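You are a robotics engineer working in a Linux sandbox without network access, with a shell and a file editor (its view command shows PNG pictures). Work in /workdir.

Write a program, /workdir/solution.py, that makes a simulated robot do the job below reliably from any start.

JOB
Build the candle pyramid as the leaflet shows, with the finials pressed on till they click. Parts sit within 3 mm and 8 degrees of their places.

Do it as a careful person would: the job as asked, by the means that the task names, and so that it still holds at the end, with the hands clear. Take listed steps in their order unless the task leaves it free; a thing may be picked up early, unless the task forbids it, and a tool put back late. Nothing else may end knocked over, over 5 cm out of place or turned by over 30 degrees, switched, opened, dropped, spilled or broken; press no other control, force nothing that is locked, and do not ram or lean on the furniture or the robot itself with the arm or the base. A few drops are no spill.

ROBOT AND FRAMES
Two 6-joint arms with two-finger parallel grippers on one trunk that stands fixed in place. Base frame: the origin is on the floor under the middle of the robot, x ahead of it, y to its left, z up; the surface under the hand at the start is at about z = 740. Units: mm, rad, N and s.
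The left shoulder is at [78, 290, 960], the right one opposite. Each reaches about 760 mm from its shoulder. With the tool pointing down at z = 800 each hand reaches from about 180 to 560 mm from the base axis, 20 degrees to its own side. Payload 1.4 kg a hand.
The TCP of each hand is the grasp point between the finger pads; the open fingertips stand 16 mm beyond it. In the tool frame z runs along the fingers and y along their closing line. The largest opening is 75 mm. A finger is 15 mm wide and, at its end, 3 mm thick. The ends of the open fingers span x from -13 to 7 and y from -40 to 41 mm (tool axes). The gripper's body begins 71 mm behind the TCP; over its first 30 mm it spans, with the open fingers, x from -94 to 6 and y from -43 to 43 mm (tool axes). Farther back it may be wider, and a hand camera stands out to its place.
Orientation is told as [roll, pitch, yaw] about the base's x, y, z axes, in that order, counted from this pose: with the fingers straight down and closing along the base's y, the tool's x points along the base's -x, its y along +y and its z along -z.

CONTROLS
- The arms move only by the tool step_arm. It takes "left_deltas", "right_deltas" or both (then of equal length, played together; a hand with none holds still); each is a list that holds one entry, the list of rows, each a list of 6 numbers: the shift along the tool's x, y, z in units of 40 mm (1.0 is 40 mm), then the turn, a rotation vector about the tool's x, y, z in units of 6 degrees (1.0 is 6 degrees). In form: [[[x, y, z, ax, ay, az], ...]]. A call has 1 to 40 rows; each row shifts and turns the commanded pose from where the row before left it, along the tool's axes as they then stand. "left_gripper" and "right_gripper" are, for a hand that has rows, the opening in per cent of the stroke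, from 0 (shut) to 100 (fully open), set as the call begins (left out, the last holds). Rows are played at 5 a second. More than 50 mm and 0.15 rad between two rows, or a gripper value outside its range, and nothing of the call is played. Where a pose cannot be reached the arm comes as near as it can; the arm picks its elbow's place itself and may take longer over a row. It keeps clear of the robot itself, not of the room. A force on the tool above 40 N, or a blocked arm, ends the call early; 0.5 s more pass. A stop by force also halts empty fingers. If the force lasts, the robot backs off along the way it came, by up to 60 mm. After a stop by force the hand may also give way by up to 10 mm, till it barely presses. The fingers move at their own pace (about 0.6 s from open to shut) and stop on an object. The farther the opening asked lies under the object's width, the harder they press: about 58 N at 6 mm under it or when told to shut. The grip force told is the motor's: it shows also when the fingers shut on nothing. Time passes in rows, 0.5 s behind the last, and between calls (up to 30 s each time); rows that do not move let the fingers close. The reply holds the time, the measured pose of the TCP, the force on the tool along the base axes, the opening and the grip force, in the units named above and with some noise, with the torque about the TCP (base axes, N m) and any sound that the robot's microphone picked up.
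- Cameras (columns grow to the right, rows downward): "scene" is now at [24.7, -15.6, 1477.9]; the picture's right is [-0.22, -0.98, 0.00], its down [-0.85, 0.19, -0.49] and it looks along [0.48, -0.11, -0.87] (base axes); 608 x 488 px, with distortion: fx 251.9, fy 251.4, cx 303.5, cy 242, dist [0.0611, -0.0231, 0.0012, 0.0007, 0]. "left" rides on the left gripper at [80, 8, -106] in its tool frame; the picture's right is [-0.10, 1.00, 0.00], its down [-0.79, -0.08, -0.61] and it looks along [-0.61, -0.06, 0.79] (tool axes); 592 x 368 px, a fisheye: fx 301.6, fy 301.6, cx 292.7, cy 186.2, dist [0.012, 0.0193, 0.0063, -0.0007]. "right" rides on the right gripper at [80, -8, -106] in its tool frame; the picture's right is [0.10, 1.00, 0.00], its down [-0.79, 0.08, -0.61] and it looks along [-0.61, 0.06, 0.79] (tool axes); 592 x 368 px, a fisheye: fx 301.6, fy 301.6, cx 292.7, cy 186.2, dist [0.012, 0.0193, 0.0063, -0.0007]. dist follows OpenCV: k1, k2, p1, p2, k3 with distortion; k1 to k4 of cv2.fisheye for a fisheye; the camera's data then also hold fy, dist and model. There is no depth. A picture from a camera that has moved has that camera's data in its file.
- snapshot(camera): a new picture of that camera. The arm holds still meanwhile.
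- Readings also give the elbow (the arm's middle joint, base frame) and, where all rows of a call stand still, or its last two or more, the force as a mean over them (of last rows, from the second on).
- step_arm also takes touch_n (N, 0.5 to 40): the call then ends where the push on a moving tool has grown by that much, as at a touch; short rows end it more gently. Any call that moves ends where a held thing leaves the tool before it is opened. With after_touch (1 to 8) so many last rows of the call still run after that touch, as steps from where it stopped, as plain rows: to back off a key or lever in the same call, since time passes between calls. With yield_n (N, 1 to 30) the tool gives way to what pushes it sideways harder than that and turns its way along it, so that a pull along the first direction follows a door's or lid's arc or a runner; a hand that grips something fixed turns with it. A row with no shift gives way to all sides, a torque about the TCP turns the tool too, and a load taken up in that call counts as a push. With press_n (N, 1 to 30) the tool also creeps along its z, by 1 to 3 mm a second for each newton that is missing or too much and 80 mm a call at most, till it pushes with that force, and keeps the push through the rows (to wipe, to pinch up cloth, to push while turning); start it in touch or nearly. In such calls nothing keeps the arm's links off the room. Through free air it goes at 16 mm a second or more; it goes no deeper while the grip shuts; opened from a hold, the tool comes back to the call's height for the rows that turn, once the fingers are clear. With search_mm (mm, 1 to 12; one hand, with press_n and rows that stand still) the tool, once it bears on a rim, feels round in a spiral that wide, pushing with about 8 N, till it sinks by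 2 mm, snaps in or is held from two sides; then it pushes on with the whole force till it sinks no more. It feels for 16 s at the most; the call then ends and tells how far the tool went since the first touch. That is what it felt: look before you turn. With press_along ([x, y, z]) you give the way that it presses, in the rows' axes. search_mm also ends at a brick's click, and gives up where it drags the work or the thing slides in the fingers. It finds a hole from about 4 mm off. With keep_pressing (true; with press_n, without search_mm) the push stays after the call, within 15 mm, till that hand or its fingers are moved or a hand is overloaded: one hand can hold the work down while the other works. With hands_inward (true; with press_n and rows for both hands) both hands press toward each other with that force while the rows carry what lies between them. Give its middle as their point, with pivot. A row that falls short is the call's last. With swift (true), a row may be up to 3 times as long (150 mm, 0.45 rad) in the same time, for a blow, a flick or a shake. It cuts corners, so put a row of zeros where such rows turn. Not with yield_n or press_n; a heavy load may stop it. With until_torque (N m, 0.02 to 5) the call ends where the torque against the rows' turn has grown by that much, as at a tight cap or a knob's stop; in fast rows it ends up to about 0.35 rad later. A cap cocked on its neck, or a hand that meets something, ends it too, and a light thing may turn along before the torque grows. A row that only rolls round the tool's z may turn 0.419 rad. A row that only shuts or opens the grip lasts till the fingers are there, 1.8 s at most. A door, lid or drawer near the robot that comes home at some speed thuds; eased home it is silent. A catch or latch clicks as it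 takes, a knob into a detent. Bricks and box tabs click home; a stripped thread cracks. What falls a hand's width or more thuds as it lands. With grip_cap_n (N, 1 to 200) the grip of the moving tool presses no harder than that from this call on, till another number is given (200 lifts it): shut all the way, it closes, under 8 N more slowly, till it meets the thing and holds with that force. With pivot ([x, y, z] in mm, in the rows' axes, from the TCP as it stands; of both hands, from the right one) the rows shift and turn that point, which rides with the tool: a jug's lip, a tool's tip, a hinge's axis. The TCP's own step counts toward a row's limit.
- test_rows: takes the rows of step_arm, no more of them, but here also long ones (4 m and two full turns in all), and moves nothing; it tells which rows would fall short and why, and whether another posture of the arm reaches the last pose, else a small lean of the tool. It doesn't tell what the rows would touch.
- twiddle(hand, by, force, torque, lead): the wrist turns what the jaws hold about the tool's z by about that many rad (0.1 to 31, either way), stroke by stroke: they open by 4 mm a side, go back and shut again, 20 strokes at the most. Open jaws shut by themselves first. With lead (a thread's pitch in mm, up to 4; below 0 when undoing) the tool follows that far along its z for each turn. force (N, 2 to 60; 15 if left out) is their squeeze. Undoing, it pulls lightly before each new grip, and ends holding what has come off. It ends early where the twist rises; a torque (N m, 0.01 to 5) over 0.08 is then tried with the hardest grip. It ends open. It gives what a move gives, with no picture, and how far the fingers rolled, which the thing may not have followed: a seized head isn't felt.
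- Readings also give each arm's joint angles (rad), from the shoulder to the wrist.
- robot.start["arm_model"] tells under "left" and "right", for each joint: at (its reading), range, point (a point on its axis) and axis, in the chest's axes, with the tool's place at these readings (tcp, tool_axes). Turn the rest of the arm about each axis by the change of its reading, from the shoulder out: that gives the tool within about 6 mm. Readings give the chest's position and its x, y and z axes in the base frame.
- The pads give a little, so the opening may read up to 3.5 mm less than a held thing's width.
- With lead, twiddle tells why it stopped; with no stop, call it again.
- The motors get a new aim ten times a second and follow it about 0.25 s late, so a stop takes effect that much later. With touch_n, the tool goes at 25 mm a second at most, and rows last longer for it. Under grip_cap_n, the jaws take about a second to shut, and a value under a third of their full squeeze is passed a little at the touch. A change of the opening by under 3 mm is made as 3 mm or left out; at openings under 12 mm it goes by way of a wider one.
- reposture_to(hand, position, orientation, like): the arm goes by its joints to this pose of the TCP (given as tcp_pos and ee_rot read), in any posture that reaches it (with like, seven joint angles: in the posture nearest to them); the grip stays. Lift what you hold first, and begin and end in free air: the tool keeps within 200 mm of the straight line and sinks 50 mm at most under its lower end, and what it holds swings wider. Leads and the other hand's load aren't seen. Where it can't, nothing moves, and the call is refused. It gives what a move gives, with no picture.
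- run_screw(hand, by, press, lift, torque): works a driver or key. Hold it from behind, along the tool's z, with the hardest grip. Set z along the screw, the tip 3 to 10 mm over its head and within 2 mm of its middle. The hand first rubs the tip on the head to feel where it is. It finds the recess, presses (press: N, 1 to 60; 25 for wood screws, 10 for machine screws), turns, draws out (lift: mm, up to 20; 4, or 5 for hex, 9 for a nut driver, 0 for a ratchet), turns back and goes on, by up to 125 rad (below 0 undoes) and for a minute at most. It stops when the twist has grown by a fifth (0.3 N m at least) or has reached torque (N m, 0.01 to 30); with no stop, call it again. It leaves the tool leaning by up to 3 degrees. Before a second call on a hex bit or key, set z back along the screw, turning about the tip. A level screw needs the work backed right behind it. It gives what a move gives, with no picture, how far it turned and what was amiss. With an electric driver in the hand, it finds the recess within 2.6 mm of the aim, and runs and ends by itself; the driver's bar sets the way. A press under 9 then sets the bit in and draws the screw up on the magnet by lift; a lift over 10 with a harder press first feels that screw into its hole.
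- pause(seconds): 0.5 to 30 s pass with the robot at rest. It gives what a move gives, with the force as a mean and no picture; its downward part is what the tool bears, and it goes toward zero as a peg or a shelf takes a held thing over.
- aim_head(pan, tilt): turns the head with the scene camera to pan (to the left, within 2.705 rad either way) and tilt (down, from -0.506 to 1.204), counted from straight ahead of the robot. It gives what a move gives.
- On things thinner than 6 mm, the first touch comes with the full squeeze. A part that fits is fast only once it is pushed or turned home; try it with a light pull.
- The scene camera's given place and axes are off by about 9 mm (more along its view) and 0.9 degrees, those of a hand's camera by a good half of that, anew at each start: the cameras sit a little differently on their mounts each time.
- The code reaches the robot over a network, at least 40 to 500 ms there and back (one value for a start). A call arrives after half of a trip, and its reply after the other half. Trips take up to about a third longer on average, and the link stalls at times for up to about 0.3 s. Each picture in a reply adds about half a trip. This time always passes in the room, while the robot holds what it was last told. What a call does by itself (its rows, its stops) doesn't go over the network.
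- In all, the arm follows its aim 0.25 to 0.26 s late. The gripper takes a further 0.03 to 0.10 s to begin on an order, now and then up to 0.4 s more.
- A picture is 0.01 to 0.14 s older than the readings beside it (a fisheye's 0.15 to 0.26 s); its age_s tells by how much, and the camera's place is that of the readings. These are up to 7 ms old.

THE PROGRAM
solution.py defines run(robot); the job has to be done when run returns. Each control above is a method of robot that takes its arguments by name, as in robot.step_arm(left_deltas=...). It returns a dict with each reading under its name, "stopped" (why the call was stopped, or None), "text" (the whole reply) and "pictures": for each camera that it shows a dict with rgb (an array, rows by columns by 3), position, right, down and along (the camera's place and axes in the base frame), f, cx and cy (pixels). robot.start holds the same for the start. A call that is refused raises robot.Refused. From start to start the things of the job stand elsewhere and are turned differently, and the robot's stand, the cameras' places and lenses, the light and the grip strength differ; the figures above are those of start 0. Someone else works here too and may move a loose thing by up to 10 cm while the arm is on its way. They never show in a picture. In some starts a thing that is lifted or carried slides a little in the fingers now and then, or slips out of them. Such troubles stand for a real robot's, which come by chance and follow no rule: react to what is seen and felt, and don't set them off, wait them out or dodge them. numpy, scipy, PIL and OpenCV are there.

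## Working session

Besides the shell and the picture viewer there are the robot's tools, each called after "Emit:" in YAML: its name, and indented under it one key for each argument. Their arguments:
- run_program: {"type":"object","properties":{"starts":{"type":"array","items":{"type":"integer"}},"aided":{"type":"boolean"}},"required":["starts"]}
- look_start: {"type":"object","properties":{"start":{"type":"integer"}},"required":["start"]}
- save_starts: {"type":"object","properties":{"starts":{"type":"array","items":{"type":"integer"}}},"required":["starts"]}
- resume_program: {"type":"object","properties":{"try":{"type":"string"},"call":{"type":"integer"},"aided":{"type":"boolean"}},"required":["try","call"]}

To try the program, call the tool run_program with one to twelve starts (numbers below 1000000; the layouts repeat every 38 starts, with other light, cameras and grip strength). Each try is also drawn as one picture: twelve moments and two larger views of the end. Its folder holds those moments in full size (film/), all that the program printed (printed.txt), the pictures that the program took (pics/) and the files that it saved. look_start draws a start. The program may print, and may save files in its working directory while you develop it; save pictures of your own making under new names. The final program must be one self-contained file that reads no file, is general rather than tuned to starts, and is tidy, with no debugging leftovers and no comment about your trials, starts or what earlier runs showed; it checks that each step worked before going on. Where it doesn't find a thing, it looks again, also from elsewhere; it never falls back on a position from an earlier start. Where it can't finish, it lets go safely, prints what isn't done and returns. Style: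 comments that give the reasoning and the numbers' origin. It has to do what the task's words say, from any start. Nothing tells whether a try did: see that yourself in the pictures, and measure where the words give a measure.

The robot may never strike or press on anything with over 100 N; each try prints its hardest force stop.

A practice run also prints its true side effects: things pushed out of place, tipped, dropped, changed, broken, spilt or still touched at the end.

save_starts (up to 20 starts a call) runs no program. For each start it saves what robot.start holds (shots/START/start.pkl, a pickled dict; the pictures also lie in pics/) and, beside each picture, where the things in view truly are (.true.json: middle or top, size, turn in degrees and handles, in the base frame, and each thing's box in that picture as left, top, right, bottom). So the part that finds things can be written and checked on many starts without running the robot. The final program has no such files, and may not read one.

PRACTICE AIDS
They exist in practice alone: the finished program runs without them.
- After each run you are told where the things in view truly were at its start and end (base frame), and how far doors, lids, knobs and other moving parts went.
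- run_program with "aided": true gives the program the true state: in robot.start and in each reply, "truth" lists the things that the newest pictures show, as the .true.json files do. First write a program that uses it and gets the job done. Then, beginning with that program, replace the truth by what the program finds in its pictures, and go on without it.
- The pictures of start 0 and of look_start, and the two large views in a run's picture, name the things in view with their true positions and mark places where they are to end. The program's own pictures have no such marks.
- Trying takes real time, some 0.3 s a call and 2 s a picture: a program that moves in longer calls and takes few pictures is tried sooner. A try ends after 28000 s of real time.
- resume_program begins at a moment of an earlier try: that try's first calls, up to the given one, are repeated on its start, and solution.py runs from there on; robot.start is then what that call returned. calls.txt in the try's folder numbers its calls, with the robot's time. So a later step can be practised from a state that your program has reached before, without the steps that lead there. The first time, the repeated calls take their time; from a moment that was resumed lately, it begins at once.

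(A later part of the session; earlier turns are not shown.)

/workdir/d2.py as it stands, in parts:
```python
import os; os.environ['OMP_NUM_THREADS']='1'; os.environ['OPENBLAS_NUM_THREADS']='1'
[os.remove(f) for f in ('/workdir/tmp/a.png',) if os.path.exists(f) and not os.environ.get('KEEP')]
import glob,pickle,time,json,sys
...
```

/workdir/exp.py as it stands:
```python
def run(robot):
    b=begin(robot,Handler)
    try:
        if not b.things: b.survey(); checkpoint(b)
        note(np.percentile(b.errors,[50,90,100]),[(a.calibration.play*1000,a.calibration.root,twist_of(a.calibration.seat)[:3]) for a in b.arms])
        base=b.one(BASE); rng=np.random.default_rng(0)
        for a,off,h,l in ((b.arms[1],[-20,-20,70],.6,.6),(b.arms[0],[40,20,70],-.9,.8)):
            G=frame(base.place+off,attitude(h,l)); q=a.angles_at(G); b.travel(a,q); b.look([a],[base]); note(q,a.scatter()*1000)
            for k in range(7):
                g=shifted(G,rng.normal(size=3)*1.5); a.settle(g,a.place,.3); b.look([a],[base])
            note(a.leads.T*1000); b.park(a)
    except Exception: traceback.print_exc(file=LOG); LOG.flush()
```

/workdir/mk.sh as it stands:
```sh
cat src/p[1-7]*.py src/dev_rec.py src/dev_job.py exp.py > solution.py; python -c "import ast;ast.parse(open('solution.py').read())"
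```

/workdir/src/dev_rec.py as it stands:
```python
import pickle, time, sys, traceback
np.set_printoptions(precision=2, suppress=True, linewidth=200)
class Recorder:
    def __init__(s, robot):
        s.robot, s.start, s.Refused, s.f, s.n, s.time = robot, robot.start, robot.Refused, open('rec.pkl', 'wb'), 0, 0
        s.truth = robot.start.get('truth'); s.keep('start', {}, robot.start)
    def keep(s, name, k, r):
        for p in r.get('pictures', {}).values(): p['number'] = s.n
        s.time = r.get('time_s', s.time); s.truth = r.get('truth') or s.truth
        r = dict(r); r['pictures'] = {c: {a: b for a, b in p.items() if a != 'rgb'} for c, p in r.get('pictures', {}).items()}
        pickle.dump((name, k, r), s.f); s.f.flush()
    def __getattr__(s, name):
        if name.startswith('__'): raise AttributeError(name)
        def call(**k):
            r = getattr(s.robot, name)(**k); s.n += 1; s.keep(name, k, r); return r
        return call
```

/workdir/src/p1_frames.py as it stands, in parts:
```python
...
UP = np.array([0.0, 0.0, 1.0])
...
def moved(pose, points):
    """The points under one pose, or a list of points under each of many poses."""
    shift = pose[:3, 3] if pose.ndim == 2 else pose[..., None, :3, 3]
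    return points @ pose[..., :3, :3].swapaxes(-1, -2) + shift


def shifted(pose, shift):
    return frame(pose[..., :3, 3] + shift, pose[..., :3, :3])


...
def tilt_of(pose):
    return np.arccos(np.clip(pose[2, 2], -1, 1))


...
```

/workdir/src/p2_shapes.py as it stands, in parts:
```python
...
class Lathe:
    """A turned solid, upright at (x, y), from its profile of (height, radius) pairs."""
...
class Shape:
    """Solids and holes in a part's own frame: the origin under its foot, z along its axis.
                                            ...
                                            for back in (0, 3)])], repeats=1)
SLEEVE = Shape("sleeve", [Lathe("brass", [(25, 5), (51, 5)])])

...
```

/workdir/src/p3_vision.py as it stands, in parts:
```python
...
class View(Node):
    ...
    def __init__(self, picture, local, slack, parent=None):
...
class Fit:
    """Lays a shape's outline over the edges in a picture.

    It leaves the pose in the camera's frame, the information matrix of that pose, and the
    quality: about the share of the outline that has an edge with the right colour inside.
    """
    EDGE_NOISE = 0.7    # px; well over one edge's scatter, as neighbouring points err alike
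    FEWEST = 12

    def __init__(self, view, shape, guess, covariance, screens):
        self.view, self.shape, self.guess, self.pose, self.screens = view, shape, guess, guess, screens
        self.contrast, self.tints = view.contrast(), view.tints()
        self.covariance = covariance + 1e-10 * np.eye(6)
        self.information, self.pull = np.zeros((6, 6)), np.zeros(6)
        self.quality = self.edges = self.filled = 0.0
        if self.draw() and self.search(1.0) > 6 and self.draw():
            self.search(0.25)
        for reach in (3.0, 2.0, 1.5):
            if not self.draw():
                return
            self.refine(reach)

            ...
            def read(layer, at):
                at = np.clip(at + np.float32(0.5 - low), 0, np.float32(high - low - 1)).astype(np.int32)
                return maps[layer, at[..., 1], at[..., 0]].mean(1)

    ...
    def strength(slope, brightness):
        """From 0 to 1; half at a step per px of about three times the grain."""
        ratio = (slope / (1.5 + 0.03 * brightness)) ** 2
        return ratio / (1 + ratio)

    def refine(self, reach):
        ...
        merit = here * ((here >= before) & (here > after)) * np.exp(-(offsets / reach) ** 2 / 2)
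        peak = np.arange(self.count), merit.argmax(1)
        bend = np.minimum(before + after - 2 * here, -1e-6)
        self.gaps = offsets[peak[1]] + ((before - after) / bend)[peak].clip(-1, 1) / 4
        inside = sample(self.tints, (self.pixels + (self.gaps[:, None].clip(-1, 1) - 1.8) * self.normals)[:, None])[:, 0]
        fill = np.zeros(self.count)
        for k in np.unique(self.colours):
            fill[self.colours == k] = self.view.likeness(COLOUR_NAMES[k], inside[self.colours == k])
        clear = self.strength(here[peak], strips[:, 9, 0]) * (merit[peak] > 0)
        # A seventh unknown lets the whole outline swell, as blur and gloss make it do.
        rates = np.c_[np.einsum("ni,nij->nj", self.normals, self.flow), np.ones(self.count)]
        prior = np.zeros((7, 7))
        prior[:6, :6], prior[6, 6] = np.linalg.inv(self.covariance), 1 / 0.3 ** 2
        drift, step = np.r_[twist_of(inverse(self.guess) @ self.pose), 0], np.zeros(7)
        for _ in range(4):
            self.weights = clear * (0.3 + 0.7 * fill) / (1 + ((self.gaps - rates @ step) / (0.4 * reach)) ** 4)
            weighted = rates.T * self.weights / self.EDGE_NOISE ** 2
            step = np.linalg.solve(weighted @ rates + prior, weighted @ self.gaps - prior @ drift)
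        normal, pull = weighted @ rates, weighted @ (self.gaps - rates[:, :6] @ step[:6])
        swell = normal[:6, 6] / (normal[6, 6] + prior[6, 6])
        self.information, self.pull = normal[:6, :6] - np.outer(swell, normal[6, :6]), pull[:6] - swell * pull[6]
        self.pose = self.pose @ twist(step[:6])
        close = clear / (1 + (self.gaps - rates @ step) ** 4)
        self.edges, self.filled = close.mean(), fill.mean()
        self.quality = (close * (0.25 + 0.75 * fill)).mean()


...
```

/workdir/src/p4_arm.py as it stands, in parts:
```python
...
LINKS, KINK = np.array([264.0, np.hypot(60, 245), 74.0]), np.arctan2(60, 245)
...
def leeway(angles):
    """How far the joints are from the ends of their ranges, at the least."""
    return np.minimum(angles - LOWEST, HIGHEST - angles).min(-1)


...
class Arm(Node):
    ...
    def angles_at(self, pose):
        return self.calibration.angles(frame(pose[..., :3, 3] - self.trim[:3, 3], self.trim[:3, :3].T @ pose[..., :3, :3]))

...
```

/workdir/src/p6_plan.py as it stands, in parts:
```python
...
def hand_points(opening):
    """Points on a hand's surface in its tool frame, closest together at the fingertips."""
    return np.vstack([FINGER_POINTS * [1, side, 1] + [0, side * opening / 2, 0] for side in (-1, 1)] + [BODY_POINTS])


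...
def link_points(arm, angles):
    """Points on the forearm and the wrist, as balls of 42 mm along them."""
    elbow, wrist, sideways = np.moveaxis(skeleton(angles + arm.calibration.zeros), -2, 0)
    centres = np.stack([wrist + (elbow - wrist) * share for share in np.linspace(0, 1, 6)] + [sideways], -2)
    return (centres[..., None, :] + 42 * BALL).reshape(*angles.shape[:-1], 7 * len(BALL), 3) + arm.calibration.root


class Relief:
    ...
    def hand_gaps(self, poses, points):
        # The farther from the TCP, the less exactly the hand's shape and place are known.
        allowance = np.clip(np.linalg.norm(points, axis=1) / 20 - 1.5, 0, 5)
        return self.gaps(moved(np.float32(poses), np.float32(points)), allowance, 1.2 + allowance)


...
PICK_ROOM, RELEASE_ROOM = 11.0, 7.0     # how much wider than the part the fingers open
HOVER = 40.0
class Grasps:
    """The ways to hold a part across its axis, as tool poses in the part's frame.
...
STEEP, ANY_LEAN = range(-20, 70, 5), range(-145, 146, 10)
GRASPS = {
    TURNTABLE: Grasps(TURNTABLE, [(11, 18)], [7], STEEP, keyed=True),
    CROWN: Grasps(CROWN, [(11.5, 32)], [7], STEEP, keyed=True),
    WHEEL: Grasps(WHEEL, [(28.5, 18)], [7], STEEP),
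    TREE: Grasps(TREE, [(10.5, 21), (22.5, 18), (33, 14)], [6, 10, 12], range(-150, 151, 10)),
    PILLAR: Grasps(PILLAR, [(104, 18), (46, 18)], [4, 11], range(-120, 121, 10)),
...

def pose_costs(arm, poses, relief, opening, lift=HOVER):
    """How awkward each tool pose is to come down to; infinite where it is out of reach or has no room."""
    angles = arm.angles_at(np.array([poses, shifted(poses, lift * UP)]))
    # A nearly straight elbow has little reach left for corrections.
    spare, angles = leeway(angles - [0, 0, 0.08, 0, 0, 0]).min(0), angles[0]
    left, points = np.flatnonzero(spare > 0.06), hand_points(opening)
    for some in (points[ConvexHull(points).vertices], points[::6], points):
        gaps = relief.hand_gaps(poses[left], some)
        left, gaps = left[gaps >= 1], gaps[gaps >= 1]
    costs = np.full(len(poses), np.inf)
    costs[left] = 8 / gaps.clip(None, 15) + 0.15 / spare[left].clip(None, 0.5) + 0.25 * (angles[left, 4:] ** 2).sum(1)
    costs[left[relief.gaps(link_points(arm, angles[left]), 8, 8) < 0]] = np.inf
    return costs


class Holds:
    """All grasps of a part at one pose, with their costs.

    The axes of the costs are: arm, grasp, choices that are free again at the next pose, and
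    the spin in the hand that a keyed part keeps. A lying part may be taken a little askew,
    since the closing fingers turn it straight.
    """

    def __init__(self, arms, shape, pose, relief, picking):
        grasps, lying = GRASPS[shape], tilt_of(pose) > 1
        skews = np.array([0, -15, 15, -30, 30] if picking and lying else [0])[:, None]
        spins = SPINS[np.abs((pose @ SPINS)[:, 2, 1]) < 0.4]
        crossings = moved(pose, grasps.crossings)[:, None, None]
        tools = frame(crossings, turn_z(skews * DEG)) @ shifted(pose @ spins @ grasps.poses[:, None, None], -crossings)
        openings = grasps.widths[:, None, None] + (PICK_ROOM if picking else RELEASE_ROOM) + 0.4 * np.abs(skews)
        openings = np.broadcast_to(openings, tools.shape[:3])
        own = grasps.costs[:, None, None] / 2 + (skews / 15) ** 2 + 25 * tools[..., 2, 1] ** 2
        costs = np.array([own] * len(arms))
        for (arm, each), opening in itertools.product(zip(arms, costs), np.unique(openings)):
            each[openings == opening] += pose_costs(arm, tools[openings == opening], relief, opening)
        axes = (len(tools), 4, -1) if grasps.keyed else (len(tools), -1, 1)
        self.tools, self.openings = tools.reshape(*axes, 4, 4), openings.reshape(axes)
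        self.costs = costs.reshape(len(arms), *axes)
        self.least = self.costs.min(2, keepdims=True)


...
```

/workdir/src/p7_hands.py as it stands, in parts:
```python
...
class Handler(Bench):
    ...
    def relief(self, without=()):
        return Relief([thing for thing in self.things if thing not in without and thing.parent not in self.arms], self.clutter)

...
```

```bash
cd /workdir && cut -c1-150 runs/023_start0/log.txt | tail -n +3
```

```text
  46    settle 2 [ 1.27 -0.13  0.18] [-0.37  0.09  0.35]
  48   look 1 va76 ba63 arm [-1.   0.9  1.1]
  48 [ 0.41  0.87  1.34  0.32 -0.11 -0.1 ] [1.93 2.96 4.71 3.07 1.65 1.8 ]
  57    settle 9 [0.25 0.31 0.84] [-0.66 -0.16 -0.25]
  58   look 2 va76 ba63 arm [-0.   0.   0.2]
  59    settle 1 [-0.1   0.18  0.56] [-0.78 -0.25 -0.35]
  60   look 3 va77 ba62 arm [-0.  -0.1  0.1]
  63    settle 3 [ 0.21 -0.07  0.41] [-0.19 -0.61  0.16]
  64   look 4 va74 ba65 arm [ 0.2 -0.3 -0.5]
  69    settle 5 [-0.24  0.06  0.16] [-0.7   0.13  0.04]
  70   look 5 va78 ba63 arm [ 0.2 -0.2 -0.1]
  77    settle 7 [-0.03 -0.08 -0.42] [-0.34  0.64  0.38]
  78   look 6 va75 ba63 arm [-0.1 -0.  -0. ]
  80    settle 2 [-0.16 -0.21  0.06] [-0.51 -0.02  0.12]
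  81   look 7 va77 ba63 arm [-0.1  0.2  0. ]
  84    settle 3 [-0.35  0.05 -0.7 ] [ 0.24 -0.36 -0.22]
  85   look 8 va75 ba65 arm [ 0.1  0.1 -0. ]
  85 [[ 1.59 -1.66 -1.28 -0.54  2.73  1.01]
 [10.84 27.24 14.25 24.94 22.29 16.98]]
  88    settle 0 [-1.08 -0.34 -0.65] [ 0.   -0.5  -0.21]
  90   look 9 cr81 ba63 arm [-1.4 -2.4 -0.9]
  90 [-0.46  1.26  0.66  0.46  0.33  0.33] [ 1.83  5.71 11.14  5.98  1.66  1.71]
 104    settle 13 [0.44 0.03 3.1 ] [ 0.66 -0.05 -1.1 ]
 105   look 10 cr80 ba64 arm [-0.2  0.3 -0.3]
 106    settle 1 [-0.41  0.06 -0.7 ] [0.21 0.67 0.75]
 107   look 11 cr82 ba63 arm [-0.6 -0.2 -0.2]
 108    settle 1 [ 0.13 -0.18  1.09] [0.11 1.44 0.32]
 109   look 12 cr78 ba64 arm [ 0.3 -0.1  0.4]
 114    settle 5 [-0.03  0.14 -0.71] [-0.01  0.14 -0.08]
 115   look 13 cr80 ba63 arm [-0.4 -0.1 -0.1]
 118    settle 3 [-0.11  0.07 -0.89] [ 0.52 -0.86 -0.32]
 119   look 14 cr80 ba62 arm [-0.1  0.4 -0. ]
 120    settle 1 [-0.35  0.15 -0.32] [ 0.25 -0.41 -0.74]
 121   look 15 cr79 ba65 arm [ 0.5 -0.3  0.2]
 135    settle 13 [ 3.21 -1.78  6.65] [-0.03  1.42 -0.21]
 136   look 16 cr79 ba63 arm [-0.1 -0.  -0. ]
 136 [[ 2.4  -1.78 -5.85 -3.08  1.47  0.29]
 [11.49 27.23 16.3  18.31 20.09 14.44]]
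```

```bash
cd /workdir && cp exp_job.py exp.py && bash mk.sh && echo /workdir/runs/023_start0/state43.pkl > tmp/resume.txt && ls runs/023_start0/*.pkl
```

```text
runs/023_start0/rec.pkl
runs/023_start0/state43.pkl
```

Emit:
resume_program:
  try: "023_start0"
  call: 43
  aided: true

```text
start 0: the program ran to its end; ended at 239 s after 73 calls; force stops 0; side effects: py tree3 is still touched; picture: runs/024_start0/film.png
truly, at the start (base frame, mm): pyramid base middle [585.0, -49.0, 755.0], turned -89.0 degrees; maple turntable middle [421.0, -306.0, 753.0], turned -14.0 degrees; cherry crown middle [585.0, -240.0, 752.0], turned -90.0 degrees; fan shaft middle [358.0, -184.0, 825.0], turned -90.0 degrees; vane wheel middle [608.0, 164.0, 763.0], turned -79.0 degrees; maple pillar middle [388.0, 221.0, 822.0], turned -85.0 degrees; turned tree middle [413.0, 6.0, 767.0], turned -91.0 degrees; red candle middle [334.0, 217.0, 780.0], turned -85.0 degrees; maple pillar middle [392.0, 174.0, 822.0], turned -85.0 degrees; turned tree middle [462.0, 83.0, 767.0], turned -58.0 degrees; red candle middle [338.0, 169.0, 780.0], turned -85.0 degrees; maple pillar middle [396.0, 126.0, 822.0], turned -85.0 degrees; turned tree middle [314.0, -151.0, 767.0], turned 135.0 degrees; red candle middle [342.0, 121.0, 780.0], turned -85.0 degrees; maple pillar middle [400.0, 78.0, 822.0], turned -85.0 degrees; turned tree middle [473.0, -200.0, 767.0], turned 84.0 degrees
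truly, at the end (base frame, mm): pyramid base middle [585.0, -49.0, 755.0], turned -88.0 degrees; maple turntable middle [586.0, -49.0, 777.0], turned 1.0 degrees; cherry crown middle [585.0, -240.0, 752.0], turned -90.0 degrees; fan shaft middle [358.0, -184.0, 825.0], turned -90.0 degrees; vane wheel middle [608.0, 164.0, 763.0], turned -79.0 degrees; maple pillar middle [388.0, 221.0, 822.0], turned -85.0 degrees; turned tree middle [413.0, 6.0, 767.0], turned -91.0 degrees; red candle middle [334.0, 217.0, 780.0], turned -85.0 degrees; maple pillar middle [392.0, 174.0, 822.0], turned -85.0 degrees; turned tree middle [462.0, 83.0, 767.0], turned -58.0 degrees; red candle middle [338.0, 169.0, 780.0], turned -85.0 degrees; maple pillar middle [396.0, 126.0, 822.0], turned -85.0 degrees; turned tree middle [314.0, -151.0, 767.0], turned 135.0 degrees; red candle middle [342.0, 121.0, 780.0], turned -85.0 degrees; maple pillar middle [400.0, 78.0, 822.0], turned -85.0 degrees; turned tree middle [615.0, -48.0, 792.0], turned 66.0 degrees
```

```bash
cd /workdir && cut -c1-170 runs/024_start0/log.txt; ls runs/024_start0
```

```text
  43 PICK turntable [ 416.39 -307.36  740.  ] right 1.82 [ 0.5   0.05 -0.87]
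  44    settle 0 [ 0.74 -0.76  0.5 ] [-0.14  0.21  0.41]
  46   look 1 cr76 ba72 tu79 arm [0.1 0.7 1.1]
  46    settle 0 [ 0.71 -0.72  0.19] [-0.03  0.25 -0.31]
  49    settle 2 [-0.93 -0.25 -0.14] [-0.17 -0.17  0.19]
  50   look 2 cr78 ba68 tu76 arm [ 0.2 -0.1  0.4]
  50    settle 0 [-0.89 -0.21  0.33] [-0.16 -0.18  0.18]
  50    at grasp [ 0.89  0.21 -0.33]
  51    opening 16.80 18 [11.78 -0.1  25.54]
  53   look 3 cr75 ba71 tu82 arm [ 0.  -0.4 -0.2]
  53 PLACE 0.84
  56    settle 1 [-1.27 -0.51  0.74] [-0.1  -0.5   0.09]
  57    observer [-70.89 264.55  58.22] 0.61 366 43
  60   look 4 va76 ba64 tu80 | cr92 ba65 tu80 arm [-0.4  0.7  0.4]
  62    settle 2 [-0.28  0.44  1.07] [ 0.33  0.12 -0.08]
  65   look 5 va76 ba63 tu79 | cr77 ba62 tu89 arm [-0.3 -0.3 -0.3]
  65    miss [-1.37  1.51] h 2.35 [ 0.17  0.14 -0.17]
  78    settle 13 [-0.08  0.04  0.12] [ 0.25 -0.19 -0.07]
  80   look 6 va74 ba63 tu78 | cr76 ba62 tu88 arm [ 0.1 -0.2 -0.1]
  80    miss [0.03 0.05] h 2.92 [-0.09 -0.34 -0.04]
  81    dropped -2.23 [-0.75 -0.4 ]
  82    glided 0.08 [-0.11 -0.15] []
  84   look 7 va73 ba62 tu77 | cr82 ba66 tu80 arm [-0.3 -0.1 -0.1]
  84    seen 0.32 [ 0.21 -0.07]
  88   look 8 cr76 ba65 tu86 | va76 ba67 tu72 arm [-0.1 -0.3 -0.1]
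  88 RESULT [ 0.17 -0.01  0.49] 0.22
  91 CHECKPOINT  t=191 cpu=5
  91 PICK tree [ 469.31 -200.17  740.  ] right 2.06 [ 0.6   0.22 -0.77]
  92    settle 0 [-2.06  0.   -1.23] [ 0.14 -0.19 -0.18]
  94   look 9 cr74 tu81 tr67 arm [0.3 1.  1.3]
  94    settle 0 [ 0.27 -0.92  2.  ] [-0.49  0.08  0.26]
  96    settle 1 [0.6  0.41 0.62] [-0.11  0.15 -0.08]
  97   look 10 cr69 tu73 tr53 arm [-0.2  0.4  0.5]
  97    settle 0 [ 0.63 -0.17  0.91] [-0.21  0.17 -0.11]
  97    at grasp [-0.63  0.17 -0.91]
  98    opening 19.40 21.00 [13.66 -0.84 22.93]
 100   look 11 cr77 tu81 tr47 arm [ 0.4 -0.2  0. ]
 100 PLACE 0.90
 102    settle 0 [0.77 0.9  0.06] [0.01 0.45 0.25]
 103    observer [  0.   273.88  58.22] 0.41 326 67
 106   look 12 ba70 va83 tu72 tr52 | ba62 cr85 tu80 tr50 arm [-1.   0.6 -0.1]
 109    settle 3 [ 0.7  -0.49  0.67] [ 0.27  0.25 -0.37]
 112   look 13 ba68 va79 tu81 tr40 | ba62 cr78 tu78 tr53 arm [ 0.  -0.  -0.1]
 112    miss [-0.29  0.07] h 5.95 [ 0.14  0.32 -0.1 ]
 113    dropped -0.57 [-0.54 -0.15]
 114    glided 0.12 [ 0.35 -0.38] []
 116   look 14 ba63 va71 tu82 tr39 | ba61 cr78 tu75 tr0 arm [-0.1 -0.2 -0.3]
Traceback (most recent call last):
  File "solution.py", line 1717, in run
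    for h in sorted(TREE_HOLES,key=lambda h:-moved(t.pose,h)[0])[:2]: direct(b,TREE,Seat(TREE,t,frame(h-7.4*UP),[7.2]))
                                                                      ~~~~~~^^^^^^^^^^^^^^^^^^^^^^^^^^^^^^^^^^^^^^^^^^^
  File "solution.py", line 1709, in direct
    b.place(arm,seat,S[c.argmin()]); b.release(arm,seat.parent); b.look(b.arms,[seat.parent,p]); note('RESULT',twist_of(inverse(seat.pose)@p.pose)[:3],tilt_of(p.pose)/DEG
    ~~~~~~~^^^^^^^^^^^^^^^^^^^^^^^^
  File "solution.py", line 1634, in place
    self.see(arms, subjects)
    ~~~~~~~~^^^^^^^^^^^^^^^^
  File "solution.py", line 1537, in see
    raise Trouble(f"the {thing.shape.name} is not where it was expected")
<run_path>.Trouble: the tree is not where it was expected
calls.txt
film
film.png
log.txt
look001.jpg
look002.jpg
look003.jpg
look004.jpg
look005.jpg
look006.jpg
look007.jpg
look008.jpg
look009.jpg
look010.jpg
look011.jpg
look012.jpg
look013.jpg
look014.jpg
pics
printed.txt
rec.pkl
solution.py
state91.pkl
```

```bash
cd /workdir && cat > lk.py <<'E'
import sys,cv2,glob,numpy as np
d=sorted(glob.glob('/workdir/runs/'+sys.argv[1]+'*'))[0]; ims=[]
for n in sys.argv[2:]:
    im=cv2.imread(d+'/look%03d.jpg'%int(n)); ims+=[im[:,k:k+600].copy() for k in range(0,im.shape[1],600)]; cv2.putText(ims[-1],n,(5,20),0,.7,(0,255,255),2)
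c=min(len(ims),3 if len(ims) in(3,5,6,9) else 4 if len(ims)>6 else 2); ims+=[0*ims[0]]*(-len(ims)%c); S=np.vstack([np.hstack(ims[k:k+c]) for k in range(0,len(ims),c)])
f=min(1,1500/S.shape[1],1000/S.shape[0]); cv2.imwrite('/workdir/tmp/a.png',cv2.resize(S,None,fx=f,fy=f,interpolation=cv2.INTER_AREA))
E
python lk.py 024 10 11 13 14
```

```text
(no output)
```

View /workdir/tmp/a.png

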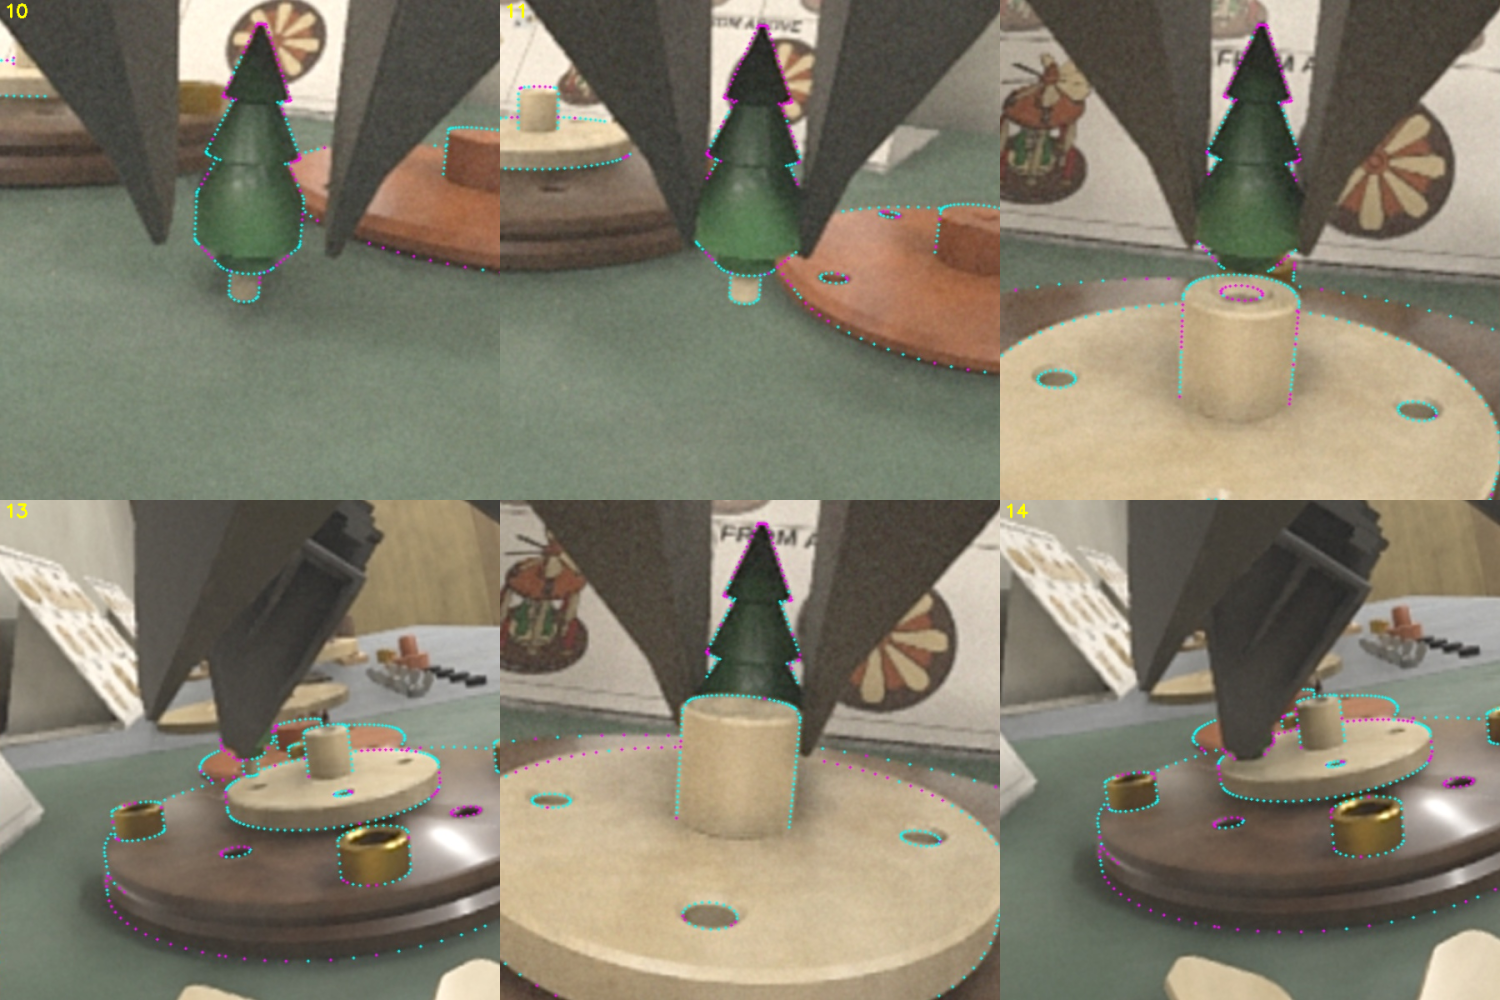

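```bash
cd /workdir && python - <<'E'
p='src/p3_vision.py'; s=open(p).read()
s=s.replace('''        clear = self.strength(here[peak], strips[:, 9, 0]) * (merit[peak] > 0)
''','''        if np.linalg.norm(moved(self.pose, self.shape.middle)) < self.SHADED:
            fill = 0.6 + 0.4 * fill
        clear = self.strength(here[peak], strips[:, 9, 0]) * (merit[peak] > 0)
''')
s=s.replace('''    FEWEST = 12
''','''    SHADED = 165.0      # so near the camera a thing is under the hand, too dark to show its colour
    FEWEST = 12
''')
s=s.replace("        self.quality = self.edges = self.filled = 0.0\n","        self.quality = 0.0\n").replace("        self.edges, self.filled = close.mean(), fill.mean()\n","")
open(p,'w').write(s)

p='src/p2_shapes.py'; s=open(p).read()
s=s.replace('''SLEEVE = Shape(''','''CUP = Shape("cup", [Lathe("brass", [(0, 10.25), (10.5, 10.25)])])
SLEEVE = Shape(''')
open(p,'w').write(s)

p='src/p6_plan.py'; s=open(p).read()
s=s.replace('''GRASPS = {
''','''GRASPS = {
    CUP: Grasps(CUP, [(2.5, 20.5)], [9], STEEP),
''')
old=s[s.index('def pose_costs'):s.index('class Holds')]
s=s.replace(old,'''def pose_costs(arm, poses, relief, opening, reserve=1):
    """How awkward each tool pose is to come down to; infinite where it is out of reach or has no room.

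    A plan keeps a reserve of both, since a part never sits in the fingers quite as planned.
    """
    angles = arm.angles_at(np.array([poses, shifted(poses, HOVER * UP)]))
    # A nearly straight elbow has little reach left for corrections.
    spare, angles = leeway(angles - [0, 0, 0.08, 0, 0, 0]).min(0), angles[0]
    left, points = np.flatnonzero(spare > 0.02 + 0.04 * reserve), hand_points(opening)
    for some in (points[ConvexHull(points).vertices], points[::6], points):
        gaps = relief.hand_gaps(poses[left], some)
        left, gaps = left[gaps >= reserve], gaps[gaps >= reserve]
    costs = np.full(len(poses), np.inf)
    costs[left] = (8 / gaps.clip(0.5, 15) + 0.15 / spare[left].clip(None, 0.5) + 0.25 * (angles[left, 4:] ** 2).sum(1)
                   + 0.4 / (angles[left, 2] - KINK).clip(None, 1))
    costs[left[relief.gaps(link_points(arm, angles[left]), 8, 8) < 0]] = np.inf
    return costs


''')
s=s.replace('''    def __init__(self, arms, shape, pose, relief, picking):
        grasps, lying = GRASPS[shape], tilt_of(pose) > 1
        skews = np.array([0, -15, 15, -30, 30] if picking and lying else [0])[:, None]
''','''    def __init__(self, arms, thing, relief, room, askew=False):
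        grasps, pose = GRASPS[thing.shape], thing.pose
        skews = np.array([0, -15, 15, -30, 30] if askew and tilt_of(pose) > 1 else [0])[:, None]
''').replace("(PICK_ROOM if picking else RELEASE_ROOM)","room")
open(p,'w').write(s)
E
cat runs/024_start0/calls.txt | sed -n '50,56p' | cut -c1-200; cat lay.py | head -30
```

```text
50 117.4 s snapshot
51 119.4 s step_arm
52 122.0 s step_arm
53 122.2 s snapshot
54 124.7 s step_arm
55 128.6 s step_arm
56 130.3 s step_arm
import json,pickle,numpy as np
for s in range(38):
    d=pickle.load(open(f'shots/{s}/start.pkl','rb'))
    th={}
    for c in ['scene','left','right']:
        for t in json.load(open(f'shots/{s}/pics/000_{c}.true.json'))['things']:
            th[(t['name'],tuple(t['centre']))]=t
    by={}
    for (n,c),t in th.items(): by.setdefault(n,[]).append(t)
    o=f'{s} '
    for n in by:
        if 'candle' in n: continue
        l=by[n]
        if 'pillar' in n: l=[l[0],l[-1]]
        o+=n.split()[-1][:4]+' '+' '.join(f"{t['centre'][0]:.0f},{t['centre'][1]:.0f}"+(f"T{t['tilt']}" if t['tilt'] else '')+(f"/{t['yaw']:.0f}" if 'base' in n else '') for t in l)+' | '
    print(o)
```

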